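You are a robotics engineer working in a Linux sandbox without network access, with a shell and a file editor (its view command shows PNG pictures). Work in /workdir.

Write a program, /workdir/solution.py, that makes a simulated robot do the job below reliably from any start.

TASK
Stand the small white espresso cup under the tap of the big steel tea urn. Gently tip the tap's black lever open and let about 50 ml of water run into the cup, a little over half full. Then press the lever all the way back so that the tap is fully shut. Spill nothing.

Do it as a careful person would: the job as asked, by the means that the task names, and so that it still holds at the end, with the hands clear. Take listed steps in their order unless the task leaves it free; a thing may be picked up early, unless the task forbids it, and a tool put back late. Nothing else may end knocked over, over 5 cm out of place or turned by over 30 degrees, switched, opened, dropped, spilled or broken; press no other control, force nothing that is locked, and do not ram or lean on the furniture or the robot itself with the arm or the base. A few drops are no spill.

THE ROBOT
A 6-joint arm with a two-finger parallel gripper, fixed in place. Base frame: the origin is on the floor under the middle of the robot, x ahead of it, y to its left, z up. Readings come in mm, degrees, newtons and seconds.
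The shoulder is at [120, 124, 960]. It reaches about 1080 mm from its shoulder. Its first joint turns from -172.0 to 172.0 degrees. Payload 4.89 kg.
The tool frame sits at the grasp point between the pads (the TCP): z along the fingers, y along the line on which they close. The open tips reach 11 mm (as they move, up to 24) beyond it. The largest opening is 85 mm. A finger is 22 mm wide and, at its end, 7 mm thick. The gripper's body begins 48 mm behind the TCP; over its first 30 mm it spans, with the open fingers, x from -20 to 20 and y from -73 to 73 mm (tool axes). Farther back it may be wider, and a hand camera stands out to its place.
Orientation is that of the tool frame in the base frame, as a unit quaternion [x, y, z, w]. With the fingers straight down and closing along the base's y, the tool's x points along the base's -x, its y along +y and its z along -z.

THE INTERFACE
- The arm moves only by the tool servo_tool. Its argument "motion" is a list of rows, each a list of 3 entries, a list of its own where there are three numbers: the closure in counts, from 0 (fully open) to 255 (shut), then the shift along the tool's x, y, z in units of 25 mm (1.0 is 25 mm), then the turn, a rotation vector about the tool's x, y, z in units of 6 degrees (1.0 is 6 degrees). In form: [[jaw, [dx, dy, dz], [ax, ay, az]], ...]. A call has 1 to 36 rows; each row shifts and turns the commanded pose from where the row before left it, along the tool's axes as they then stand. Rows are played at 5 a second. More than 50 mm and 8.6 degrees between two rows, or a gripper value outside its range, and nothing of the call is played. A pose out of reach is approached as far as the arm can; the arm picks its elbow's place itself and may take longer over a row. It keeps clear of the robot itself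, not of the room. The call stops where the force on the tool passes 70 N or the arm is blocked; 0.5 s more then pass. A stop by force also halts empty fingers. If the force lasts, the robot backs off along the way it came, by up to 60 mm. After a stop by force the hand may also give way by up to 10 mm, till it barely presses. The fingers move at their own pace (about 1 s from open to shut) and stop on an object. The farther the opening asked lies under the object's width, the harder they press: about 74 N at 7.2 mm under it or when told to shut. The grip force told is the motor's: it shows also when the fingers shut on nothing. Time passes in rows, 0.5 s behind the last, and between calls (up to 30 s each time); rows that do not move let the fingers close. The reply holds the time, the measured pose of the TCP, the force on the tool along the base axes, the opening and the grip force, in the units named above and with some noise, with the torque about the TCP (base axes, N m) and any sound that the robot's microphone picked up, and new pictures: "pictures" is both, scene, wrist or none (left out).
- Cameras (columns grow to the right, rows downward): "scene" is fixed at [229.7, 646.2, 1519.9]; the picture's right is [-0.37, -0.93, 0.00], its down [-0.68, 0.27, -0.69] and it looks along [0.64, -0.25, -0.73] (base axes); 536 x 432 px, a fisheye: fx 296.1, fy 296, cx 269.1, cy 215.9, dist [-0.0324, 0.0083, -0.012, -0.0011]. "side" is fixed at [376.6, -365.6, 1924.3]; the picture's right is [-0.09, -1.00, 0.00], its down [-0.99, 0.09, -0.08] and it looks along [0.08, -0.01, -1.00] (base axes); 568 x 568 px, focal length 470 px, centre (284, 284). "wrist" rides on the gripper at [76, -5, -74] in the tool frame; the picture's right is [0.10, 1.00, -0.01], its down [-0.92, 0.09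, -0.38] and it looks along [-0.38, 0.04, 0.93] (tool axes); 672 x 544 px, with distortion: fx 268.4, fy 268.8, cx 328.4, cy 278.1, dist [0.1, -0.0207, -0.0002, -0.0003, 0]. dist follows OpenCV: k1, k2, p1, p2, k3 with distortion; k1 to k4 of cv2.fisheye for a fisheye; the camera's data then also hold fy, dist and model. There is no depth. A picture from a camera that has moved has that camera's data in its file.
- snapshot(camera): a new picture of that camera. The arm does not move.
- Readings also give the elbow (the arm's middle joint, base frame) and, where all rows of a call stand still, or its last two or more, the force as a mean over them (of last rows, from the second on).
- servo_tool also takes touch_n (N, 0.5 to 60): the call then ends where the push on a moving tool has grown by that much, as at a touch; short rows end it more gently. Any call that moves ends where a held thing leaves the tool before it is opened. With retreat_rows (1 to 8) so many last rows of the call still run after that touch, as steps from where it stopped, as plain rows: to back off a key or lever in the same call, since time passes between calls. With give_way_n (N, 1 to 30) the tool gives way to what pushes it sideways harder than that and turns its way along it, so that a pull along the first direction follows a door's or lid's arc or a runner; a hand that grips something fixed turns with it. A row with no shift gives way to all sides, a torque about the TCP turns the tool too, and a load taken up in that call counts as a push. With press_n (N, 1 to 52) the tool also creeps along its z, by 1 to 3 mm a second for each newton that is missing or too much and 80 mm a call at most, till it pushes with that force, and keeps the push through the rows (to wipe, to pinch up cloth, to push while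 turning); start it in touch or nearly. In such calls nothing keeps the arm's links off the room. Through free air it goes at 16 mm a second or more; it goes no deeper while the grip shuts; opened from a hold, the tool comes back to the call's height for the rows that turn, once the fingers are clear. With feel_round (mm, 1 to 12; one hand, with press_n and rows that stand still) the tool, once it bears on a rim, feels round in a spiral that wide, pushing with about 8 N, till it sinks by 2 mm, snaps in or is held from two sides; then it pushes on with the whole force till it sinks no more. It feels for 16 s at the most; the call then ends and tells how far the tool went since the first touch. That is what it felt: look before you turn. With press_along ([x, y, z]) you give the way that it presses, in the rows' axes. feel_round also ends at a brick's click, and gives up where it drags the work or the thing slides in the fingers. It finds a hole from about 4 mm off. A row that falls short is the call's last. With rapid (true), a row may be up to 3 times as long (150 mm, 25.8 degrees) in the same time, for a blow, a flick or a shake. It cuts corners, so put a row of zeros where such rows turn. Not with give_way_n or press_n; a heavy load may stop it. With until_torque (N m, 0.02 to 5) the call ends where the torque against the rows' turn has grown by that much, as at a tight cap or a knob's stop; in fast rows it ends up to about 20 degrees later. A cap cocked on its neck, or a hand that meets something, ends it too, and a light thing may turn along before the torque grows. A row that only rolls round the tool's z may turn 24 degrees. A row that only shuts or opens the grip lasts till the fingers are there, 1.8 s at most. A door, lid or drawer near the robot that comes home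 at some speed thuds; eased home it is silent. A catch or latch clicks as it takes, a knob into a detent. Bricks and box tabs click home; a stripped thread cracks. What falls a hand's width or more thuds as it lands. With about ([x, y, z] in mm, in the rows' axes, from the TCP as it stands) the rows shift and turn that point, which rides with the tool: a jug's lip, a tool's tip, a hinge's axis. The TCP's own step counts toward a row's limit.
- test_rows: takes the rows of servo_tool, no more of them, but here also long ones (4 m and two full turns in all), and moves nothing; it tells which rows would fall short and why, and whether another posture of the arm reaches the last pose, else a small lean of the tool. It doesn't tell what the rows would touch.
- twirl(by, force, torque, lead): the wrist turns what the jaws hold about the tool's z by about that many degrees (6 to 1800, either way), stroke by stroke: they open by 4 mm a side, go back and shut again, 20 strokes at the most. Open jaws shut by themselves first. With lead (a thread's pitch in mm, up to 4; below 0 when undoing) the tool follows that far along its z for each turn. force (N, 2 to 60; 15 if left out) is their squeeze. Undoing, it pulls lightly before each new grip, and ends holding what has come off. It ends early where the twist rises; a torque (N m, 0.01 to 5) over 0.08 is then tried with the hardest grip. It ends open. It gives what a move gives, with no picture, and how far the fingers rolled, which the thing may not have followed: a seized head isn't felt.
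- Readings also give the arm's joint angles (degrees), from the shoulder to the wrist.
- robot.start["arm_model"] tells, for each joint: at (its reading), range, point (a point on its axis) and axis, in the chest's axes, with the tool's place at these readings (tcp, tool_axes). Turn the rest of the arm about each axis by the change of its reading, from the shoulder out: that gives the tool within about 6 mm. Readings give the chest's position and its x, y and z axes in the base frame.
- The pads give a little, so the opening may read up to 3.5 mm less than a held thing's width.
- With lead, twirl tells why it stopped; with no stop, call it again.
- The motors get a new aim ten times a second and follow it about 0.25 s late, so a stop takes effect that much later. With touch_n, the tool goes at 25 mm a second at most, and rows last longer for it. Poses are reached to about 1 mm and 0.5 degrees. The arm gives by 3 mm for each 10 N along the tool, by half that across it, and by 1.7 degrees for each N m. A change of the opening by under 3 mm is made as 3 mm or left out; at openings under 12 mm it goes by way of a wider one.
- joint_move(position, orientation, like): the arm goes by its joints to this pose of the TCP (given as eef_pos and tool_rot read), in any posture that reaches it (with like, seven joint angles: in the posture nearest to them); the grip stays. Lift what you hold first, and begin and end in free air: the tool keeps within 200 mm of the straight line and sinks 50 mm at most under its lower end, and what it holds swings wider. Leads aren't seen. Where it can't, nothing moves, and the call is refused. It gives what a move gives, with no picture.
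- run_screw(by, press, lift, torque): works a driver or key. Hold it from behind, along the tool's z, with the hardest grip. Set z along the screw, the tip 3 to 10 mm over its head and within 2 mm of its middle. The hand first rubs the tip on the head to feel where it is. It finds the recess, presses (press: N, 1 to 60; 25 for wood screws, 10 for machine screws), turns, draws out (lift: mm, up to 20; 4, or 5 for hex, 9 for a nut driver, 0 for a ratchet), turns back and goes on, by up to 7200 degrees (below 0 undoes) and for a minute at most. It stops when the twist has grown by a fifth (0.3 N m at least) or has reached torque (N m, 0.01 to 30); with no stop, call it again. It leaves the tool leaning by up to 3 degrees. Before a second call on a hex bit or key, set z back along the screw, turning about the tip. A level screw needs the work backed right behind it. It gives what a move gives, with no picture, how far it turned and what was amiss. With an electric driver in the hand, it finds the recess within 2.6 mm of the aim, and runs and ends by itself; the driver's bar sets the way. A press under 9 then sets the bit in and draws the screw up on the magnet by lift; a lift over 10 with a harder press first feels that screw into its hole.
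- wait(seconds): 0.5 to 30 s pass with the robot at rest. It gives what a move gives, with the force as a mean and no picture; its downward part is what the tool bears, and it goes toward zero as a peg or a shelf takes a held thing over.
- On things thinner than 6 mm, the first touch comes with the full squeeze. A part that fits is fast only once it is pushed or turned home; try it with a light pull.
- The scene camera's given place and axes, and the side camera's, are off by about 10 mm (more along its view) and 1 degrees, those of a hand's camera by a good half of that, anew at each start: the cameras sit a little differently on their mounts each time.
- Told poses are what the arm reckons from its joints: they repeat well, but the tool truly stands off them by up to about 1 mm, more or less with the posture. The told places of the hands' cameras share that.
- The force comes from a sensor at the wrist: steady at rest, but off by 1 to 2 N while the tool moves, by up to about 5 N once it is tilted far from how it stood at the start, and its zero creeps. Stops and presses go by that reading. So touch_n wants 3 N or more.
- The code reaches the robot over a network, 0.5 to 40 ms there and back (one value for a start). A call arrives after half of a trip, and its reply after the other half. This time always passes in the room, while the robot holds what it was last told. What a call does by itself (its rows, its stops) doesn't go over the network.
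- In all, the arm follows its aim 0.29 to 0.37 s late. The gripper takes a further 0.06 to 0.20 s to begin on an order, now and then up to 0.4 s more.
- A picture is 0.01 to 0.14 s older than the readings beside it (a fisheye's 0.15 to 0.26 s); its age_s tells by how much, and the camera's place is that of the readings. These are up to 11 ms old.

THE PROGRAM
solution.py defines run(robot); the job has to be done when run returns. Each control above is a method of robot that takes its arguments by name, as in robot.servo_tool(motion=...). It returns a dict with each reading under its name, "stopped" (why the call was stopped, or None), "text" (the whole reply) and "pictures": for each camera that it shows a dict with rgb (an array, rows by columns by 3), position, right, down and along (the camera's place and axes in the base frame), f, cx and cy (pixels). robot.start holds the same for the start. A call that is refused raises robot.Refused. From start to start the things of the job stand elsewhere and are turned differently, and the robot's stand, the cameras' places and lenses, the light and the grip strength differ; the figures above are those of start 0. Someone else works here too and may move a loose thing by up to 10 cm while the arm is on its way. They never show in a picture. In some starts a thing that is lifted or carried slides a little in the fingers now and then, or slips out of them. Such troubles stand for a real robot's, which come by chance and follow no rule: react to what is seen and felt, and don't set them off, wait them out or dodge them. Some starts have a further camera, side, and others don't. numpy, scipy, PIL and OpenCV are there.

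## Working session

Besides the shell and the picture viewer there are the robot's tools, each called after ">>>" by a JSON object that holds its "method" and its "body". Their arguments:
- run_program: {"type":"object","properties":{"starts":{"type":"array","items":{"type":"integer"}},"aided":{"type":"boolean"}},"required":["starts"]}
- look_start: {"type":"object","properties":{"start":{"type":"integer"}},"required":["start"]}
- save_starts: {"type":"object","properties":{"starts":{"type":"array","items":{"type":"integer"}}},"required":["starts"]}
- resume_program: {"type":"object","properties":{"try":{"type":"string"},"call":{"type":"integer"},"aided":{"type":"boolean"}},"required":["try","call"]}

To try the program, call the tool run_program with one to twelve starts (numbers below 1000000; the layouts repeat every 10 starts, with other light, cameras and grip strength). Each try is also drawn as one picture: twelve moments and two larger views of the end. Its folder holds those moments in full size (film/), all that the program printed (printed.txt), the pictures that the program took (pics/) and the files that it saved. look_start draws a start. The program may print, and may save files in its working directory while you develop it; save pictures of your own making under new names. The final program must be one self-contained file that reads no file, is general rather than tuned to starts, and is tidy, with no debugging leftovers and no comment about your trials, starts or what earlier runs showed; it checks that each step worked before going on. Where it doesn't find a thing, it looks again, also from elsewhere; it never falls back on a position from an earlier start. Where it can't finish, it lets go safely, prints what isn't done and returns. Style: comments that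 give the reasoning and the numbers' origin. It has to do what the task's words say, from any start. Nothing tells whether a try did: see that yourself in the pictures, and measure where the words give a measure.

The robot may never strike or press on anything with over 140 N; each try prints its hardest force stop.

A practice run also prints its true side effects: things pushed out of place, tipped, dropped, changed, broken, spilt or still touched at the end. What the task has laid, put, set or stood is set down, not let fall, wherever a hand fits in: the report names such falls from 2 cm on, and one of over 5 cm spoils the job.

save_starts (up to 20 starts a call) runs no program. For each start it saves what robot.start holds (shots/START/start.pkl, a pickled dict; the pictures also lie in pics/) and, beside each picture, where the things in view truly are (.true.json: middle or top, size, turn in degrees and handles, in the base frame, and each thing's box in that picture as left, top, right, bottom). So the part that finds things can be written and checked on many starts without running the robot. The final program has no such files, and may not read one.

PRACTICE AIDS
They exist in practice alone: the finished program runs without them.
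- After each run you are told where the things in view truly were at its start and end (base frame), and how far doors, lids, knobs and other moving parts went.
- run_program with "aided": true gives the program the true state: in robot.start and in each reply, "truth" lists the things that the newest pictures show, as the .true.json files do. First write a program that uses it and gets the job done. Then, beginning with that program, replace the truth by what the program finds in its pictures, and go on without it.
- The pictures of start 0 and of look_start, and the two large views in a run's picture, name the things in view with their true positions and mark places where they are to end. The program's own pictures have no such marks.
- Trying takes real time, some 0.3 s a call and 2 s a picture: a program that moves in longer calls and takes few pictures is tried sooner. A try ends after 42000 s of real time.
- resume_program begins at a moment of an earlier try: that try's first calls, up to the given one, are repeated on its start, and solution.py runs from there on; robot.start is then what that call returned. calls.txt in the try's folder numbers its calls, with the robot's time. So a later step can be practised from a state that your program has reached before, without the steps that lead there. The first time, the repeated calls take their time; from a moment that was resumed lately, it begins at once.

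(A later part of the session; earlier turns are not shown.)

```bash
cd /workdir && cat src/p3_cup.py src/p4_room.py
```

```text
# ---------------------------------------------------------------- the cup

# Measured in calibrated pictures; the width is fitted anew each time.
RIM_RADIUS, MOUTH_RADIUS, BOTTOM_RADIUS, CUP_HEIGHT = 30.7, 27.0, 18.0, 54
LEANING = 16  # the heavy handle gives the cup a second rest: leaning on it by this much
CLEAR_RIM = 0.7  # spot_rim gives a rim 1.3 to 2.4, and anything else about 0


def edge_lines(grey):
    """The edges' directions as complex numbers of the doubled angle, which drops their sign.

    A white cup on a white counter has faint edges of either sign, so all that are
    clearer than the grain count alike.
    """
    slope = ndimage.gaussian_filter(grey, 0.8, (1, 0)) + 1j * ndimage.gaussian_filter(grey, 0.8, (0, 1))
    return slope ** 2 / (np.abs(np.nan_to_num(slope)) ** 2 + GRAIN ** 2)


def roundness(views, middle, tilt, reach):
    """Places in a plane through `middle`, and how well the views' edges run round a rim at each."""
    step = 2.5
    x, y = np.mgrid[-reach - 40:reach + 40:step, -reach - 40:reach + 40:step]
    places = middle + np.stack([x, y, 0 * x], axis=-1) @ tilt.T
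    x, y = np.mgrid[-16:17, -16:17] * step
    band = np.exp(-0.5 * ((np.hypot(x, y) - MOUTH_RADIUS - 1) / 2.5) ** 2)
    circle = band * np.exp(-2j * np.arctan2(y, x)) / band.sum()
    scores = []
    for view in views:
        lines = edge_lines(view.sample(places))
        seen = fftconvolve(np.isfinite(lines), np.abs(circle), "same") > 0.9
        steep = unit(view.place - places) @ tilt[:, 2] > 0.35
        scores.append(np.where(seen & steep, fftconvolve(np.nan_to_num(lines), circle, "same").real, np.nan))
    return places.reshape(-1, 3), mean_of_seen(np.array(scores), 0, least=2).ravel()


def search_leaning(views, near, step):
    """The likeliest leaning rim within 50 mm of a place: its score, its middle and the way it leans."""
    found = []
    for toward, rise in itertools.product(range(0, 360, step), (-9, -3, 3, 9, 15)):
        places, scores = roundness(views, near + rise * UP, tipping(toward, LEANING), 50)
        scores[np.abs(places[:, 2] - near[2] - 3) > 9] = 0
        found.append((scores.max(), places[np.argmax(scores)], toward))
    return max(found, key=first_of)


def search_cups(views, urn):
    """Likely middles of the rim, best first, with their scores."""
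    places, scores = roundness(views, urn.under_tap + CUP_HEIGHT * UP, np.eye(3), 760)
    found = []
    for i in peaks_apart(scores, places, 60, 6):
        # A cup that leans away shows no level circle but its bottom. The best of
        # many tilts scores a little higher by chance, which is taken off again.
        score, rim, _ = search_leaning(views, places[i], 30)
        found.append(max((scores[i], places[i]), (score - 0.08, np.r_[rim[:2], places[i, 2]]), key=first_of))
    return sorted(found, key=first_of, reverse=True)


def spot_rim(view, rim, tilt):
    """The rim within 8 mm of `rim`, in the plane so tilted: its middle, width factor and score.

    The rim's two edges are easily mixed up, so all places and sizes are tried. The
    sharp edge is the outer one on the far side and the inner one on the near side.
    """
    step, reach = 0.5, 16
    x, y = np.mgrid[-80 - reach:81 + reach, -80 - reach:81 + reach] * step
    offsets = np.stack([x, y, 0 * x], axis=-1)
    radius, points, outward = np.hypot(x, y), rim + offsets @ tilt.T, level(compass(offsets)) @ tilt.T
    slope = np.nan_to_num(view.sample(points + 0.6 * outward) - view.sample(points - 0.6 * outward))
    edges = np.log1p(np.abs(slope) / 0.02)
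    near = outward @ level(compass(view.place - rim))
    inner = (slice(reach, -reach),) * 2

    def along(image, weights):
        return fftconvolve(image, weights[inner][::-1, ::-1], "valid")

    best = (None, None, -np.inf)
    for wide in np.arange(0.88, 1.121, 0.01):
        within, mouth, outer, beyond = [band / band.sum() for band in (
            np.exp(-0.5 * ((radius / wide - r) / 0.6) ** 2)
            for r in (MOUTH_RADIUS - 3.5, MOUTH_RADIUS, RIM_RADIUS, RIM_RADIUS + 3.5))]
        scores = (along(edges * np.sign(slope), mouth * (1 + 0.7 * near))
                  + along(edges, outer * (1 - 0.7 * near) - within - beyond))
        i, j = np.unravel_index(np.argmax(scores), scores.shape)
        if scores[i, j] > best[2]:
            best = (rim + step * tilt @ [i - reach, j - reach, 0], wide, scores[i, j])
    return best


def find_handle(views, rim, axes, angles):
    """That of the angles, in the cup's axes, at which edges run along the handle's loop, and its score."""
    arc = np.radians(np.linspace(90, -90, 9))  # an 8 mm tube: two bars, joined by a half circle
    reach, height = np.r_[36, 43, 46.5 + 15.5 * np.cos(arc), 43, 36], 15.5 * np.r_[1, 1, np.sin(arc), -1, -1] - 22.5
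    loops = rim + ring(0, reach, angles[:, None], height) @ axes.T
    body = rim + ring(0, [RIM_RADIUS + 2, BOTTOM_RADIUS + 6], np.arange(0, 360, 15)[:, None],
                      [0, -CUP_HEIGHT]).reshape(-1, 3) @ axes.T
    scores = []
    for view in views:
        hidden = cv2.fillConvexPoly(np.zeros(view.grey.shape), cv2.convexHull(view.project(body).astype(np.int32)), 1)
        lines = edge_lines(view.grey) * (1 - hidden)
        across = unit(np.cross(np.gradient(loops, axis=1), loops - view.place))
        normal = unit(np.gradient(view.project(loops), axis=1) + 1e-9) @ [1, -1j]
        scores += [(view.sample(loops + side * across, lines) / normal ** 2).real for side in (-4, 4)]
    scores = ndimage.gaussian_filter1d(np.nan_to_num(scores).mean(axis=(0, 2)), 1, mode="wrap")
    return angles[np.argmax(scores)], scores.max()


def fit_cup(views, rim, toward=0, lean=0):
    """The cup, taken to lean that way by that much, where the sight lines to its rim cross."""
    expected, tilt = rim[2], tipping(toward, lean)
    for _ in range(3):
        spots, wides, scores = map(np.array, zip(*[spot_rim(view, rim, tilt) for view in views]))
        sights = unit(spots - [view.place for view in views])

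        def misses(middle):
            return np.cross(middle - spots, sights)

        rim = least_squares(lambda m: np.r_[misses(m).ravel() / 0.5, (m[2] - expected) / 3], rim).x
    around = 40 if lean else 180
    handle, handle_score = find_handle(views, rim, wides.mean() * tilt, toward + np.arange(-around, around, 2.0))
    fits = scores.min() > CLEAR_RIM and np.abs(misses(rim)).max() < 2.5 and abs(rim[2] - expected) < 10
    return SimpleNamespace(rim=rim, wide=wides.mean(), handle=handle, toward=toward, lean=lean,
                           score=scores.mean() + handle_score, fits=fits)


def fit_tilt(views, rim):
    """The rim's middle, and the way and angle by which it leans, that show it most clearly."""
    _, rim, toward = search_leaning(views, rim, 10)
    around = np.array([[10, 0], [-7, 3], [-7, -3]]) + [toward, LEANING]
    fine = minimize(lambda tilt: -sum(spot_rim(view, rim, tipping(*tilt))[2] for view in views), around[0],
                    method="Nelder-Mead", options={"initial_simplex": around, "maxfev": 24})
    return rim, *fine.x


def measure_cup(views, rim):
    """The cup near `rim`, standing or leaning, whichever fits better; None if the views don't agree on it."""
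    standing, leaning = fit_cup(views, rim), fit_cup(views, *fit_tilt(views, rim))
    cup = leaning if leaning.lean > LEANING / 2 and leaning.score > standing.score else standing
    return cup if cup.fits else None


# ---------------------------------------------------------------- free space

THINGS_TOP = 150  # the height of the teapots, the tallest loose things here


def bare_counter(view, seeds):
    """1 where the picture shows the plain counter: the edgeless patch that most seeds lie in."""
    detail = cv2.GaussianBlur(view.grey, (0, 0), 1.0) - cv2.GaussianBlur(view.grey, (0, 0), 2.2)
    plain = (cv2.GaussianBlur(np.abs(detail), (0, 0), 1.2) < GRAIN) & ~view.hand
    disc = cv2.getStructuringElement(cv2.MORPH_ELLIPSE, (13, 13))  # bridges gaps in faint edges
    _, patches = cv2.connectedComponents(cv2.erode(plain.astype(np.uint8), disc))
    pixels = view.project(seeds[np.isfinite(view.sample(seeds))]).astype(int)
    votes = np.bincount(patches[pixels[:, 1], pixels[:, 0]], minlength=2)[1:]
    patch = (patches == np.argmax(votes) + 1) & (votes.max() >= max(12, 0.4 * len(pixels)))
    return cv2.dilate(cv2.dilate(patch.astype(np.float32), disc), np.ones((5, 5)))


def map_things(views, urn, cup):
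    """Points that may lie in something else on the counter, and bare spots of the counter.

    A point is free if any view shows bare counter through it, if it lies before the
    counter's edge, or if nothing that stands on the counter could reach out to it.
    """
    foot, step = np.r_[cup.rim[:2], urn.counter], 10
    seeds = np.r_[np.linspace(foot, urn.under_tap, 30), ring(urn.foot, 180, urn.facing + np.arange(-60, 61, 4))]
    low, high = np.minimum(foot, urn.under_tap) - 450, np.maximum(foot, urn.under_tap) + 450
    x, y, z = np.mgrid[low[0]:high[0]:step, low[1]:high[1]:step, 0:THINGS_TOP + 1:step]
    points = np.stack([x, y, urn.counter + z], axis=-1)
    shown_bare = np.nansum([view.sample(points, bare_counter(view, seeds)) for view in views], axis=0)
    bare = shown_bare[..., 0] > 1.5
    # The counter and all that lies behind it, as the robot sees it.
    corners = np.r_[points[bare, 0, :2], 4 * points[bare, 0, :2], [foot[:2], urn.foot[:2]]]
    hull = cv2.convexHull(((corners - low[:2]) / step)[:, ::-1].round().astype(np.int32))
    filled = (shown_bare < 0.5) & (z > 15) & (cv2.fillConvexPoly(np.zeros(bare.shape, np.uint8), hull, 1) > 0)[..., None]
    # The urn has a shape of its own, and the cup is no obstacle.
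    for middle, radius in ((urn.foot, FOOT_RADIUS + 45), (urn.under_tap, 45), (foot, 50),
                           (ring(foot, 50, cup.handle), 32)):
        filled &= np.hypot(x - middle[0], y - middle[1]) > radius
    standing = filled[..., 2:6].all(axis=2)
    overhang = ndimage.distance_transform_edt(~standing)[..., None] * step
    filled &= overhang <= np.minimum(z, 70)  # as far as a teapot's spout
    # Specks that hang in the air are no part of a thing.
    filled = ndimage.binary_propagation(filled & (z == 20), np.ones((3, 3, 3)), filled)
    return points[filled], points[::5, ::5, 0][ndimage.binary_erosion(bare, iterations=4)[::5, ::5]]


def urn_surface(urn):
    """Points on the urn's body and lid, tap and its pipe, heat dial and level tube, and handles."""
    def drum(centre, radius, low, high):
        return ring(centre, radius * urn.wide, np.arange(0, 360, 360 / radius)[:, None],
                    np.linspace(low, high, (high - low) // 8 + 1) * urn.tall).reshape(-1, 3)

    def beside(radius, turn):
        return ring(urn.foot, radius * urn.wide, urn.facing + turn)

    return np.concatenate([drum(urn.foot, FOOT_RADIUS, 0, 250), drum(urn.foot, FOOT_RADIUS + 6, 250, URN_TOP),
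                           drum(urn.under_tap, 12, SPOUT_LOW, LEVER_TOP), drum(beside(132, 0), 13, 122, 150),
                           drum(beside(122, -29), 18, 32, 68), drum(beside(121, 24), 7, 150, 380),
                           drum(beside(115, 90), 45, 300, 360), drum(beside(115, -90), 45, 300, 360)])


# The arm's build, from robot.start["arm_model"].
SHOULDER = np.array([60.0, 0.0, 960.0])  # where the axes of the first two joints cross
SIDE_STEP, UPPER_ARM, FOREARM, WRIST_SIDE, WRIST_LINK, HAND_LENGTH = 134, 425, 392, 127, 100, 242
OPEN = 85
ROOMY = 12  # a margin beyond which more room is worth nothing
HOVER = 80  # from this high over the grasp the camera sees the whole rim


def tool_axes(poses):
    """The tool's axes, as columns, with the camera (on its x) underneath."""
    return Rotation.from_euler("ZXY", poses[..., [3, 5, 4]] + [0, 0, 90], degrees=True).as_matrix()


def bearing(point):
    return compass(point[:3] - SHOULDER)


def pose_at(point, heading, pitch, bank=0.0):
    """A pose; its heading counts from the arm's own, so that the wrist never turns the long way round."""
    return np.r_[point[:3], bearing(point) + wrap(heading - bearing(point)), pitch, bank]


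def pose_of(point, axes):
    heading, bank, dip = Rotation.from_matrix(axes).as_euler("ZXY", degrees=True)
    return pose_at(point, heading, wrap(dip - 90), bank)


def shifted(pose, shift):
    return pose + np.r_[shift, 0, 0, 0]


def turned(pose, pivot, turn):
    return pose_of(pivot + turn @ (pose[:3] - pivot), turn @ tool_axes(pose))


def backed(pose, distance):
    """The pose drawn back along the fingers."""
    return shifted(pose, -distance * tool_axes(pose)[:, 2])


def between(way, step, turn):
    """Poses along a way, at most `step` and `turn` apart."""
    poses = [way[0]]
    for a, b in zip(way, way[1:]):
        count = math.ceil(max(np.linalg.norm((b - a)[:3]) / step, np.linalg.norm((b - a)[3:]) / turn, 1))
        poses.extend(np.linspace(a, b, count + 1)[1:])
    return np.array(poses)


def hand_balls(camera, width):
    """Balls (x, y, z in the tool's frame, radius) that cover the hand, its camera and the wrist."""
    pad = width / 2 + 4
    fingers = [(x, side * y, z, r) for side in (-1, 1) for x, y, z, r in (
        (-6, pad, 7, 7), (6, pad, 7, 7), (-6, pad, -8, 7), (6, pad, -8, 7),
        (0, pad + 3, -26, 13), (0, pad + 8, -50, 21), (0, pad + 5, -74, 23))]
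    body = [(0, 0, -68, 24), (0, 0, -105, 40), (0, 0, -150, 42), (0, 0, -195, 44), (0, 0, -HAND_LENGTH, 55)]
    plug = [(-48, y, -92, 8) for y in (-16, 0, 16)] + [(-36, 0, -112, 24)]  # its edge is what meets the lever
    return np.array(fingers + body + plug + [(*(camera + [5, 0, -13]), 25), (50, 0, -105, 22)])


class Room:
    """What the arm has to keep clear of, and the grasps that it didn't get through with."""

    def __init__(self, urn, camera, things=None, missed=()):
        self.counter, self.camera, self.missed = urn.counter, camera, missed
        self.urn = cKDTree(urn_surface(urn))
        self.things = None if things is None else cKDTree(things)

    def margin(self, way, handle=None):
        """The least room to spare along a way; negative if it is too tight or out of reach.

        With `handle`, the hand holds the cup, whose handle is turned that far from the heading.
        """
        poses = between(way, 15, 5)
        tcp, axes = poses[:, None, :3], tool_axes(poses)
        balls = hand_balls(self.camera, OPEN if handle is None else 2 * RIM_RADIUS)
        parts = [(tcp + np.einsum("nij,kj->nki", axes, balls[:, :3]), balls[:, 3])]
        # The wrist's housings hang as low as the teapots are high, so the arm counts too.
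        wrist = poses[:, :3] - HAND_LENGTH * axes[..., 2] - SHOULDER
        swing = compass(wrist) - np.degrees(np.arcsin(SIDE_STEP / np.maximum(np.hypot(*wrist.T[:2]), SIDE_STEP)))
        left = level(swing + 90)
        second = wrist + WRIST_LINK * unit(np.cross(left, axes[..., 2]))
        first = second - WRIST_SIDE * left
        span = np.linalg.norm(first, axis=1, keepdims=True)
        bend = np.arccos(np.clip((FOREARM ** 2 + span ** 2 - UPPER_ARM ** 2) / (2 * FOREARM * span), -1, 1))
        to_elbow = (np.cross(first, left) * np.sin(bend) - first * np.cos(bend)) / span
        links = ([second + 0.2 * (second - wrist)] + [second - k * 49 * left for k in range(4)]
                 + [first + k * 50 * to_elbow for k in range(7)])
        parts.append((SHOULDER + np.stack(links, axis=1), [43] * len(links)))
        lowest = min((centres[..., 2] - radii).min() for centres, radii in parts) - self.counter
        if handle is not None:
            heading = poses[:, 3:4]
            cup = ring(ring(tcp, GRIP_BACK, heading), [0, 0, 42, 56], heading + handle, [-8, -28, -18, -18])
            parts.append((cup, [32, 27, 15, 15]))
        centres, radii = np.concatenate([p[0] for p in parts], axis=1), np.concatenate([p[1] for p in parts])

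        def gap(tree):
            return (tree.query(centres, distance_upper_bound=120)[0] - radii).min()

        # The urn is known to about 2 mm, the other things only to the step of their map.
        # Until they are mapped, the arm stays above them all.
        others = lowest - THINGS_TOP if self.things is None else min(gap(self.things) - 10, lowest)
        return min(gap(self.urn) - 3, others, UPPER_ARM + FOREARM - 8 - span.max())


CARRY_HEIGHT = 17  # low, so that a cup that slips out hardly falls; the rim passes well under the spout
GRIP_BACK, GRIP_DEPTH = 5, 3  # the TCP from the rim's middle: the pads then hold the rim at their centre
# Turns of the handle from the hand's heading, with their costs. It is best carried pointing
# back at the hand; within 32 degrees of sideways it would be in a finger's way.
HANDLE_TURNS = {180: 0, 168: 0.5, 156: 1, 145: 1.5, 134: 5, 124: 9, 58: 11, 50: 8, 40: 5.5, 25: 6, 0: 7}


def best_first(plans):
    return sorted(plans, key=lambda plan: plan.cost - min(plan.margin, ROOMY))


def extended(plan, margin, cost, way):
    return SimpleNamespace(margin=min(plan.margin, margin), cost=plan.cost + cost, way=way,
                           handle=plan.handle, approach=plan.approach)


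def grasps(room, cup, pitch):
    """Plans that lift the cup and then turn it upright, so that the hand has that pitch.

    A plan has its margin and cost, the handle's turn from the hand's heading, the
    approach of the open hand, and the way with the cup.
    """
    for handle in sorted({wrap(side * turn) for turn in HANDLE_TURNS for side in (-1, 1)}):
        heading = cup.handle - handle
        upright = pose_at(ring(cup.rim, -GRIP_BACK, heading, -GRIP_DEPTH), heading, pitch)
        # Righted a little too far, the cup would rock back onto its handle when it is let go.
        grasp = turned(upright, cup.rim, tipping(cup.toward, min(cup.lean, LEANING)))
        twist = abs(upright[3] - bearing(upright))
        if twist > 115 or sum(np.abs(grasp - pose).max() < 5 for pose in room.missed) > 1:
            continue
        # A steep hand sees the rim all the way down, and its camera passes over a cup that
        # is moved meanwhile. Near the urn it has to come flatter, and under the tap aslant.
        options = []
        for rank, (steep, slant) in enumerate(((80, 0), (68, 0), (0, 0), (0, 60))):
            low = np.r_[grasp[:4], max(steep, grasp[4]), grasp[5]]
            approach = [shifted(low, part * (HOVER * UP - slant * level(heading))) for part in (1, 0.3, 0)] + [grasp]
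            cramped = max(0, ROOMY - room.margin(approach[:1]))
            options.append(SimpleNamespace(margin=room.margin(approach), handle=handle, approach=approach,
                                           cost=HANDLE_TURNS[abs(handle)] + (twist / 50) ** 2 + 1.5 * rank + cramped,
                                           way=[shifted(pose, CARRY_HEIGHT * UP) for pose in (grasp, upright)]))
        yield best_first(options)[0]


def set_down_margin(room, way, handle):
    """The margin for going along a way with the cup, setting it down and drawing the hand back."""
    down = shifted(way[-1], -CARRY_HEIGHT * UP)
    return min(room.margin([*way, down], handle), room.margin([down, backed(down, 70)]))


def carries(room, urn, cup, spots):
    """Plans to bring the cup under the tap, straight or by way of one of the bare spots."""
    ends = []
    # A steeper hand lifts the wrist over the teapots but comes nearer to the lever, so
    # the cup then stands farther out; the stream still meets its flat bottom. A flatter
    # hand gets at a cup that leans away from it under the tap.
    for pitch, set_out, cost in ((46, 3, 0.3), (52, 5, 0.5), (57, 9, 0.9), (35, 3, 5)):
        for plan, askew in itertools.product(grasps(room, cup, pitch), range(-50, 51, 10)):
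            heading, (lifted, upright) = urn.facing + 180 + askew, plan.way
            goal = np.r_[(urn.under_tap + set_out * urn.out)[:2], upright[2]]
            way = [pose_at(ring(goal, -GRIP_BACK - before, heading), heading, pitch) for before in (50, 0)]
            ends.append(extended(plan, set_down_margin(room, way, plan.handle),
                                 cost + 0.04 * abs(askew), [lifted, *way]))
    detour = np.linalg.norm(spots - cup.rim, axis=1) + np.linalg.norm(spots - urn.under_tap, axis=1)
    plans = []
    for plan in best_first(ends)[:12]:
        lifted, entry, last = plan.way
        options = []
        for stop in [[]] + [[np.r_[spot[:2], entry[2], heading, entry[4:]]] for spot in spots[np.argsort(detour)[:60]]
                            for heading in np.linspace(lifted[3], entry[3], 3)]:
            margin = room.margin([lifted, *stop, entry], plan.handle)
            options.append(extended(plan, margin, len(stop), [lifted, *stop, entry, last]))
            if margin >= min(plan.margin, ROOMY):
                break
        plans.append(best_first(options)[0])
    return best_first(plans)


def turnings(room, urn, cup):
    """Plans to set the cup upright and turned, best with its handle to the robot, so that it can be taken better.

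    It stays where it is, unless that is close to the tap.
    """
    plans = []
    drawn_out = 50 * (np.linalg.norm((cup.rim - urn.under_tap)[:2]) < 50)
    for pitch in range(38, 75, 6):
        for plan, turn in itertools.product(grasps(room, cup, pitch), [-90, -60, 60, 90] + [0] * bool(cup.lean)):
            lifted, upright = plan.way
            end = turned(upright, cup.rim, Rotation.from_euler("z", turn, degrees=True).as_matrix())
            way = [lifted, shifted(end, -drawn_out * level(upright[3]))]
            if abs(end[3] - bearing(cup.rim)) < 115:
                cost = 0.05 * abs(wrap(cup.handle + turn - bearing(cup.rim) - 180)) - pitch / 20
                plans.append(extended(plan, set_down_margin(room, way, plan.handle), cost, way))
    return best_first(plans)
```

```bash
cd /workdir && cat src/p5_arm.py src/p6_water.py; cat dev/tail.py
```

```text
# ---------------------------------------------------------------- the arm

class Arm:
    """Moves by poses, and keeps the pictures that it takes with the hand open."""

    def __init__(self, robot):
        self.robot, self.reply, self.width = robot, robot.start, OPEN
        self.views, self.fix = [], np.zeros(6)
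        self.first = View(self.picture(), self.fix)
        self.first_tool = (self.tcp, self.axes)
        self.mount_camera()

    @property
    def tcp(self):
        return np.array(self.reply["eef_pos"], float)

    @property
    def axes(self):
        return Rotation.from_quat(self.reply["tool_rot"]).as_matrix()

    @property
    def pose(self):
        return pose_of(self.tcp, self.axes)

    def mount_camera(self):
        tcp, axes = self.first_tool
        self.camera = (self.first.place - tcp) @ axes
        self.first.hand[:] = hand_mask(self.first, self.camera, axes.T @ self.first.axes)

    def calibrate(self):
        calibrate(self.views[-16:])
        self.mount_camera()

    def picture(self):
        return self.robot.snapshot(camera="wrist")["pictures"]["wrist"]

    def look(self):
        self.views.append(View(self.picture(), self.fix, self.first.hand))
        return self.views[-1]

    def watch(self):
        """A view that isn't kept, and its time."""
        self.reply = self.robot.servo_tool(motion=[self.row()], pictures="wrist")
        return View(self.reply["pictures"]["wrist"], self.fix), self.reply["t"]

    def camera_at(self, place, heading, pitch):
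        """The pose that puts the camera at `place`."""
        return pose_at(place - tool_axes(pose_at(place, heading, pitch)) @ self.camera, heading, pitch)

    def row(self, shift=np.zeros(3), turn=np.zeros(3)):
        return [round(255 * (1 - self.width / OPEN)), (shift / 25).tolist(), (turn / 6).tolist()]

    def rows(self, poses):
        places, axes = [self.tcp, *poses[:, :3]], [self.axes, *tool_axes(poses)]
        return [self.row((q - p) @ a, Rotation.from_matrix(a.T @ b).as_rotvec(degrees=True))
                for p, q, a, b in zip(places, places[1:], axes, axes[1:])]

    def reaches(self, *way):
        poses = between([self.pose, *way], 30, 10)[1:]
        poses = poses[::-math.ceil(len(poses) / 36)][::-1]
        return "would fall short" not in self.robot.test_rows(motion=self.rows(poses))["text"]

    def move(self, *way, step=25, turn=6, **options):
        """Go through the poses by `step` and `turn` a row; False if the arm is stopped or falls short."""
        poses = between([self.pose, *way, way[-1]], step, turn)[1:]
        for part in np.split(poses, range(36, len(poses), 36)):
            self.reply = self.robot.servo_tool(motion=self.rows(part), **options)
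            if self.reply["stopped"] or np.linalg.norm(self.tcp - part[-1, :3]) > 5:
                return False
        return True

    def go(self, *way, **options):
        """A move through what has to be free air; False if the arm falls short."""
        arrived = self.move(*way, **options)
        if self.reply["stopped"]:
            raise Unfinished("the arm met something on its way")
        return arrived

    def grip(self, width):
        """Ask for an opening; gives the opening that the fingers reach."""
        rows = 2 + math.ceil(abs(width - self.reply["width"]) / 15)  # they make 17 mm a row
        self.width = width
        self.reply = self.robot.servo_tool(motion=[self.row()] * rows)
        return self.reply["width"]

    def force(self, seconds=1.0):
        """The mean force on the hand while it rests."""
        self.reply = self.robot.wait(seconds=seconds)
        return np.array(self.reply["ft_force"], float)


# ---------------------------------------------------------------- the water

CUP_FLOOR = 4.5  # the bottom's thickness; the cone above it holds about 86 ml
WATER_TINT = 0.06  # by this much, in log brightness, water is less red than blue against the dry wall


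def water_in(view, cup, counter):
    """The ml in the cup, from the water's edge on its far wall; None if the cup isn't in its place."""
    rim, _, score = spot_rim(view, cup.rim, np.eye(3))
    if score < CLEAR_RIM:
        return None
    step, span, inside = 0.25, 12, rim[2] - counter - CUP_FLOOR
    heights = np.arange(0, inside - 1, step)[:, None]
    radii = cup.wide * np.interp(heights, [0, inside], [BOTTOM_RADIUS, MOUTH_RADIUS])
    beside_stream = compass(rim - view.place) + np.r_[-50:-9:2, 10:51:2]
    redness = mean_of_seen(view.sample(ring(rim, radii, beside_stream, heights - inside), view.redness), 1)
    rises = redness[span:] - redness[:-span]
    if rises.max() < WATER_TINT / 4:
        return 0.0
    return math.pi * np.sum(radii[:np.argmax(rises) + span // 2] ** 2) * step / 1000

# ---- dev tail
import pickle,traceback
np.set_printoptions(precision=1,suppress=True,linewidth=200)
LOG=open('log.txt','w'); JOB=[]; POURS=[]
def log(*a): print(*a,file=LOG); LOG.flush()
def _fmt(r):
    if isinstance(r,SimpleNamespace) and hasattr(r,'way'): return f"plan m {r.margin:.1f} c {r.cost:.1f} handle {r.handle} appr {r.approach[0]} way {[p for p in r.way]}"
    if isinstance(r,list): return f'[{len(r)}]'
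    if isinstance(r,tuple): return str(np.array(r))
    return str(r)
def _wrap(cls,name):
    f=getattr(cls,name)
    def g(self,*a,**k):
        if cls is Job and not JOB: JOB.append(self)
        try: r=f(self,*a,**k)
        except BaseException as e: log(name,'RAISED',repr(e)); raise
        j=JOB[0]; x=''
        if name=='find_cup': x=f"{j.cup.rim} w {j.cup.wide:.2f} h {j.cup.handle} lean {j.cup.lean} s {j.cup.score:.2f} off {np.linalg.norm((j.cup.rim-j.urn.under_tap)[:2]):.1f}"
        if name=='find_urn': x=f"{j.urn.pivot} {j.urn.figures[2]:.1f} {j.urn.wide:.3f} {j.urn.tall:.3f}"
        log(f"== {j.arm.reply['t']} v{len(j.arm.views)}",name,_fmt(r),x); return r
    setattr(cls,name,g)
for n in 'find_urn inspect_urn find_cup cup_has_stayed begin_plan grip_cup let_go work_tap water press_shut stand_cup draw_water stand_clear'.split(): _wrap(Job,n)
class Spy:
    def __init__(s,robot): s.r=robot; s.start=robot.start; s.Refused=robot.Refused; s.n=0; s.aided='truth' in robot.start
    def __getattr__(s,name):
        def f(**k):
            s.n+=1; j=JOB and JOB[0]; mine='pictures' in k
            if s.aided and name=='servo_tool' and j and j.things is not None and ('touch_n' in k or j.arm.width!=OPEN) and j.unloaded is None: k.setdefault('pictures','wrist')
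            r=getattr(s.r,name)(**k)
            if mine: POURS.append(r)
            c=[(t['centre'],t['yaw'],t['tilt'],t['foot_top_z']) for t in r.get('truth',[]) if t['name']=='espresso cup']+[t['now'] for t in r.get('truth',[]) if 'lever' in t['name']]
            if name in('servo_tool','wait'):
                log(s.n,r['t'],len(k.get('motion',[])),(r['stopped'] or '')[:90],r['eef_pos'],r['ft_force'],r['width'],r['gripper_force'],c if 'pictures' in k else '',*[l for l in r['text'].split('\n') if 'sound' in l or 'heard' in l])
            elif name=='snapshot': log(s.n,'snap',c)
            elif 'fall short' in r['text'] and 'would fall' in r['text']: log(s.n,'test',r['text'][:200].replace('\n',' '))
            return r
        return f
_run=run
def run(robot):
    try: _run(Spy(robot))
    except Exception: log(traceback.format_exc()); raise
    finally:
        j=JOB[0]; a=j.arm
        for v in a.views: v.redness=v.grey=None
        pickle.dump(dict(fix=a.fix,urn=j.urn and j.urn.figures,cup=j.cup and vars(j.cup),views=[vars(v) for v in a.views],pour=[('pour',r) for r in POURS],camera=a.camera),open('d.pkl','wb'))
```

```bash
cd /workdir && cat src/p7_job.py
```

```text
# ---------------------------------------------------------------- the job

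UNDER_TAP = 14  # farther off the cup's axis, the stream would miss its flat bottom
# The hand's pitch and how far it is askew at the lever, best first. At 62 the wrist clears
# the urn and the camera looks deep into the cup; flatter or askew, the arm reaches farther.
LEVER_STANCES = sorted(itertools.product((62, 55, 48), (0, 15, -15, 30, -30)), key=lambda s: abs(s[1]) - 2 * s[0])
TIGHTEST = -6  # the map makes things a little too big, and moves near the counter stop at a touch
LEVER_HOLD = 38  # the fingers work this high over the lever's pivot
WANTED, NEAR_ENOUGH = 50, 4  # ml
TAP_BEGINS, TAP_GAIN = 3, 0.7  # water runs from about this angle on, by about so many ml/s for each degree
GENTLE = 7  # gives a thin stream, and some 2 ml between two pictures
# The lever's first angles over an empty cup, one to a row. Water sprays off a bottom
# that is barely wet, so a second of fuller flow first makes a pool of about 10 ml.
FIRST_FLOW = (1, 2.5, 10, 15, 15, 15, 15, 15, 11)
AFTER_RUN = 2  # the ml that the settled level reads more than the last picture with the tap open
LOOKOUT_TURN = 54  # farther round, the robot's head is in the way of the raised arm


def lookout(turn, squint=0, pitch=70):
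    """A pose at that bearing, high up and close to the robot, where the air is free."""
    return pose_at(ring(SHOULDER, 430, turn, 350), 1.35 * turn + squint, pitch)


class Job:
    def __init__(self, robot):
        self.arm = Arm(robot)
        self.urn = self.cup = self.things = None
        self.missed = []  # grasps that didn't get hold of the cup; after two misses another one is chosen
        self.held_at = None  # while the cup is held: the hand's height when it took it
        self.unloaded = None  # the force reading just before the lever is gripped
        self.tipped = 0.0  # how far the hand has been told to tip the lever
        self.unseen = 0.0  # the ml that the tap should have given since the level last rose

    @property
    def room(self):
        return Room(self.urn, self.arm.camera, self.things, self.missed)

    def travel(self, goal):
        """Go there with the empty hand: straight, else over the top, else nearer to the robot."""
        arm, room = self.arm, self.room
        high = [shifted(pose, max(0, self.urn.counter + 270 - pose[2]) * UP) for pose in (arm.pose, goal)]
        middle = np.mean(high, axis=0)
        drawn_in = shifted(middle, -150 * level(bearing(middle)))
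        needed = min(room.margin([arm.pose]) - 2, room.margin([goal]) - 2, ROOMY)
        for way in ([goal], [*high, goal], [high[0], drawn_in, high[1], goal], [drawn_in, high[1], goal]):
            if (room.margin([arm.pose, *way]) >= needed and arm.reaches(*way)
                    and arm.go(*way, step=5, turn=3, touch_n=8)):
                return True
        return False

    def look_from(self, poses):
        """Views from those poses that can be reached safely."""
        room = self.room
        return [self.arm.look() for pose in poses if room.margin([pose]) > 0 and self.travel(pose)]

    def facing_pose(self, point, heading, distance, height, pitch, squint=0):
        """The camera `distance` before a point and `height` over it; the hand turns by `squint` less."""
        return self.arm.camera_at(point - distance * level(heading) + height * UP, heading - squint, pitch)

    # ---- finding things

    def swing_out(self):
        """Far to the side, the robot's head hems the arm in: find a level swing that gets past it."""
        arm, start = self.arm, self.arm.pose
        radius, height = np.linalg.norm((start[:3] - SHOULDER)[:2]), start[2] - SHOULDER[2]
        for outward, rise in sorted(itertools.product(range(-40, 81, 20), (0, -20, -40, 20)), key=np.linalg.norm):
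            turn = bearing(arm.pose)
            way = [pose_at(ring(SHOULDER, radius + outward, b, height + rise), *start[3:])
                   for b in np.linspace(turn, math.copysign(LOOKOUT_TURN, turn), 5)]
            if abs(turn) < LOOKOUT_TURN + 1 or arm.reaches(*way) and arm.go(*way, touch_n=8):
                return
        raise Unfinished("the arm can't get past the robot's head")

    def survey(self, squint, pitch):
        """Pictures all round."""
        arm = self.arm
        self.swing_out()
        for goal in np.linspace(1, -1, 8) * math.copysign(LOOKOUT_TURN, bearing(arm.pose)):
            way = [lookout(b, squint, pitch) for b in np.linspace(bearing(arm.pose), goal, 3)[1:]]
            if arm.reaches(*way) and arm.go(*way):
                arm.look()
        arm.calibrate()

    def find_urn(self):
        self.arm.views, self.cup, self.things = [], None, None
        for squint, pitch in ((0, 70), (-20, 64), (20, 64)):
            self.survey(squint, pitch)
            self.urn = search_urn(self.arm.views)
            if self.urn and self.inspect_urn():
                return
            self.stand_clear()
        raise Unfinished("the urn's tap wasn't found")

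    def inspect_urn(self):
        """Look closer at what may be the urn, then at its tap; True if foot, lever and spout fit."""
        arm, ahead = self.arm, bearing(self.urn.foot)
        # Only views of very different pitch show how high the camera sits on its mount.
        views = self.look_from([self.facing_pose(self.urn.foot, ahead + turn, 470, 340, pitch)
                                for turn, pitch in ((20, 85), (0, 40), (-20, 75))])
        arm.calibrate()
        urn, share = fit_foot(arm.views, self.urn.foot)
        if share < 0.55:
            return False
        self.urn = search_lever(arm.views, urn)[0]
        for spread in (30, 40, 20):
            # The hand keeps to the robot's side of the urn, away from the wall and the machines.
            guess = self.urn.facing
            middle = ahead + np.clip(wrap(guess + 180 - ahead), -35, 35)
            close = self.look_from([self.facing_pose(self.urn.pivot, middle + turn, 200, height, pitch, 0.3 * turn)
                                    for turn, height, pitch in ((spread, 110, 60), (0, 80, 45), (-spread, 110, 60))])
            views += close
            arm.calibrate()
            urn, contrast = search_lever(views, fit_foot(arm.views, self.urn.foot)[0])
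            self.urn, shares = fit_urn(views, urn)
            if (len(close) > 1 and contrast > 0.25 and shares[-len(close):].mean() > 0.7
                    and abs(wrap(self.urn.facing - guess)) < 15):
                return True
        return False

    def close_ups(self, rim):
        """Views of a rim from three sides, as near and as far apart as the room allows."""
        room = self.room
        for distance, spread, turn in itertools.product((130, 190, 240), (45, 30), (0, 20, -20, 40, -40, 60, -60)):
            poses = [self.facing_pose(rim, bearing(rim) + turn + side, distance, 195, 72, 0.4 * side)
                     for side in (-spread, 0, spread)]
            if room.margin(poses) > ROOMY:
                return self.look_from(poses)
        return []

    def overviews(self, point, radius, angles):
        """Views straight down on places round a point; the angles count from the robot's side of it."""
        places = ring(np.r_[point[:2], self.urn.counter], radius, bearing(point) + 180 + np.array(angles), 290)
        return self.look_from([self.arm.camera_at(place, bearing(place), 88) for place in places])

    def find_cup(self):
        """Measure the cup anew; the search begins where it was last."""
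        urn, wide_views = self.urn, self.arm.views
        for sweep in range(3):
            if sweep:
                wide_views = self.overviews(urn.under_tap, 160 + 130 * sweep, (-50, -25, 0, 25, 50))
            if sweep or self.cup is None:
                guesses = [rim for score, rim in search_cups(wide_views, urn) if score > 0.4]
            else:
                guesses = [self.cup.rim]
            for rim in guesses:
                for _ in range(2):  # once more if it stood elsewhere or moved between the pictures
                    views = self.close_ups(rim)
                    score, rim = search_cups(views, urn)[0] if len(views) > 1 else (0, None)
                    if score < 0.4:
                        break
                    cup = measure_cup(views, rim)
                    if cup:
                        self.cup = cup
                        return views
        raise Unfinished("the espresso cup wasn't found")

    # ---- the cup

    def cup_is_under_tap(self):
        return np.linalg.norm((self.cup.rim - self.urn.under_tap)[:2]) < UNDER_TAP

    def cup_has_stayed(self):
        """Look whether the cup is still in its place; from too low to see its rim, the grip has to tell."""
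        arm, cup = self.arm, self.cup
        tilt = tipping(cup.toward, cup.lean)
        sight = unit(arm.tcp + arm.axes @ arm.camera - cup.rim)
        if sight @ tilt[:, 2] < 0.38:
            return True
        spot, _, score = spot_rim(arm.look(), cup.rim, tilt)
        return score > CLEAR_RIM and np.linalg.norm(np.cross(spot - cup.rim, sight)) < 4

    def stand_cup(self):
        """Bring the cup under the tap; if it is moved, slips or leans, it is looked for and taken again."""
        self.overviews(self.urn.under_tap, 260, (-50, -20))  # shows the room that the wrist needs there
        for attempt in range(10):
            self.find_cup()
            if self.cup_is_under_tap() and not self.cup.lean:
                return
            self.move_cup(self.begin_plan(max(-2 * attempt, TIGHTEST)))
        raise Unfinished("the cup didn't come to stand under the tap")

    def begin_plan(self, enough):
        """Choose how to move the cup, and go to where that begins. Without `enough` margin it is turned first."""
        urn, cup = self.urn, self.cup
        self.things, spots = map_things(self.arm.views, urn, cup)
        room = self.room
        plans = carries(room, urn, cup, spots)
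        if not plans or plans[0].margin < enough:
            plans = best_first(plans + turnings(room, urn, cup))
        for plan in plans:
            if plan.margin >= TIGHTEST and self.arm.reaches(*plan.approach, *plan.way) and self.travel(plan.approach[0]):
                return plan
        raise Unfinished("there is no clear way to bring the cup under the tap")

    def move_cup(self, plan):
        arm, cup = self.arm, self.cup
        try:
            if all(self.cup_has_stayed() and arm.move(pose, step=5, turn=3, touch_n=5)
                   for pose in plan.approach[1:]) and self.grip_cup():
                self.held_at = arm.tcp[2]
                arm.move(*plan.way, step=10, turn=3, touch_n=10)  # ends early if the cup slips out
                cup.rim = np.r_[ring(arm.tcp, GRIP_BACK, arm.pose[3])[:2], cup.rim[2]]
            else:
                self.missed.append(plan.approach[-1])
        finally:
            self.let_go()

    def grip_cup(self):
        """Close to 8 mm under the cup's width, a firm grip; True if something that wide is held."""
        width = 2 * RIM_RADIUS * self.cup.wide
        return abs(self.arm.grip(width - 8) - width) < 4.5 and self.arm.reply["gripper_force"] > 10

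    def let_go(self):
        """Set down the cup if it is held, open the hand and draw it away."""
        arm = self.arm
        if self.held_at is not None and arm.reply["gripper_force"] > 5:
            arm.move(shifted(arm.pose, (self.held_at - 10 - arm.tcp[2]) * UP), step=1.5, touch_n=4)
        self.held_at = None
        arm.grip(OPEN)
        room, pose = self.room, arm.pose
        away = max(shifted(pose, HOVER * UP), backed(pose, 70), key=lambda end: room.margin([(pose + end) / 2, end]))
        arm.move(away, step=5, touch_n=10)

    # ---- the tap

    def draw_water(self):
        """Fill the cup and shut the tap; gives the ml once the level stands still with the hand off the lever."""
        for _ in range(3):
            self.work_tap()
            before = self.water()[0]
            self.arm.force(seconds=6)
            water = self.water()[0]
            if water < before + 2.5:
                if abs(water - WANTED) > 2 * NEAR_ENOUGH:
                    raise Unfinished(f"the tap is shut, but the cup's level reads {water:.0f} ml")
                return water
        raise Unfinished("the tap couldn't be pressed fully shut")

    def work_tap(self):
        """Pour what is missing; whatever happens, the lever is turned back."""
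        arm, hold = self.arm, self.come_to_lever()
        try:
            self.grip_lever(hold)
            try:
                for _ in range(3):  # tops up if the level settles too low
                    self.pour()
            finally:
                self.press_shut()
        finally:
            arm.grip(40)
            arm.move(backed(hold, 50), step=10)
            arm.grip(OPEN)

    def come_to_lever(self):
        """Bring the open hand near the lever; gives the pose in which to hold it."""
        arm, urn = self.arm, self.urn
        for pitch, askew in LEVER_STANCES:
            # Nearly shut, the pads lie 14 mm ahead of the TCP.
            hold = backed(pose_at(urn.pivot + LEVER_HOLD * urn.tall * UP, urn.facing + 180 + askew, pitch), 14)
            near, pressed = backed(hold, 50), turned(hold, urn.pivot, tipping(urn.facing, -5))
            if self.room.margin([near, hold, pressed]) > 5 and self.travel(near) and arm.reaches(hold, pressed):
                if not lever_is_there(arm.look(), urn):
                    raise Unfinished("the lever isn't where it was")
                return hold
        raise Unfinished("the lever is out of reach")

    def grip_lever(self, hold):
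        """Take the lever by its sides, so that it can be eased open and turned back at once."""
        arm, width = self.arm, LEVER_WIDTH * self.urn.wide
        arm.grip(40)
        if not arm.go(hold, step=5, touch_n=6):
            raise Unfinished("the lever is out of reach")
        self.unloaded, self.tipped = arm.force(), 0.0
        # The pads slide at about 0.3 of their squeeze, and the lever takes up to 3 N. A
        # much harder grip than that needs only makes the force readings restless.
        for squeeze in (1.5, 4.7, 8):
            arm.grip(width - squeeze)
            if arm.reply["gripper_force"] > 22:
                break
        if abs(arm.reply["width"] - width) > 5 or arm.reply["gripper_force"] < 10:
            raise Unfinished("the fingers didn't get hold of the lever")
        # A millimetre to the side pushes the urn with 3 to 4 N, so the hand yields.
        across = arm.axes[:, 1]
        for _ in range(4):
            push = (arm.force() - self.unloaded) @ across
            if abs(push) < 1:
                break
            arm.go(shifted(arm.pose, np.clip(push / 4, -2, 2) * across))

    def tip_lever(self, *angles):
        """Turn the held lever outward about its pivot, through the angles, one to a row."""
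        arm, urn = self.arm, self.urn
        way = [turned(arm.pose, urn.pivot, tipping(urn.facing, angle - self.tipped)) for angle in angles]
        self.tipped = angles[-1]
        arm.move(*way, turn=8)

    def water(self):
        """The ml in the cup, and the time."""
        view, time = self.arm.watch()
        water = water_in(view, self.cup, self.urn.counter)
        if water is None:
            raise Unfinished("the cup didn't stay under the tap")
        return water, time

    def pour(self):
        """If water is missing, let it run until the level says that it is enough.

        The tap's usual flow only guards against filling the cup blindly.
        """
        water, time = lately = self.water()
        if water + self.unseen > WANTED - NEAR_ENOUGH:
            return
        self.tip_lever(*(FIRST_FLOW if water + self.unseen < 5 else [TAP_BEGINS]), GENTLE)
        portion = 0  # what runs from one picture to the next
        while water + self.unseen + portion / 2 < WANTED - AFTER_RUN:
            seen, now = self.water()
            portion = (now - time) * TAP_GAIN * (self.tipped - TAP_BEGINS)
            self.unseen = 0 if seen > water else self.unseen + portion
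            water, time = max(water, seen), now
            if time > lately[1] + 7:
                if water < lately[0] + 7:  # a mere dribble
                    self.tip_lever(self.tipped + 1.5)
                lately = water, time
        self.tip_lever(-0.5)

    def press_shut(self):
        """Turn the lever back and press on until its stop is felt.

        A few degrees past upright take up the give of pads and arm; more would shift the urn.
        """
        def resistance(angle):
            self.tip_lever(angle)
            return (self.arm.force(0.5) - self.unloaded) @ self.urn.out

        push = friction = max(resistance(-0.5), 1)
        while push < friction + 4 and self.tipped > -4:
            push = resistance(self.tipped - 1)

    def stand_clear(self):
        """Bring the hand back up, near to the robot."""
        if self.urn:
            self.travel(lookout(np.clip(bearing(self.arm.pose), -LOOKOUT_TURN, LOOKOUT_TURN)))


def run(robot):
    job = Job(robot)
    for _ in range(3):  # after a trouble, everything is looked at anew
        undone = "standing the cup under the tap and drawing the water"
        try:
            job.find_urn()
            job.stand_cup()
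            undone = "drawing 50 ml of water"
            outcome = f"Done: the cup holds about {job.draw_water():.0f} ml, and the tap is shut."
            undone = None
        except (Unfinished, robot.Refused) as trouble:
            outcome = f"Not done: {undone}; {trouble}."
        with contextlib.suppress(Unfinished, robot.Refused):
            job.stand_clear()
        if not undone:
            break
    print(outcome)
```

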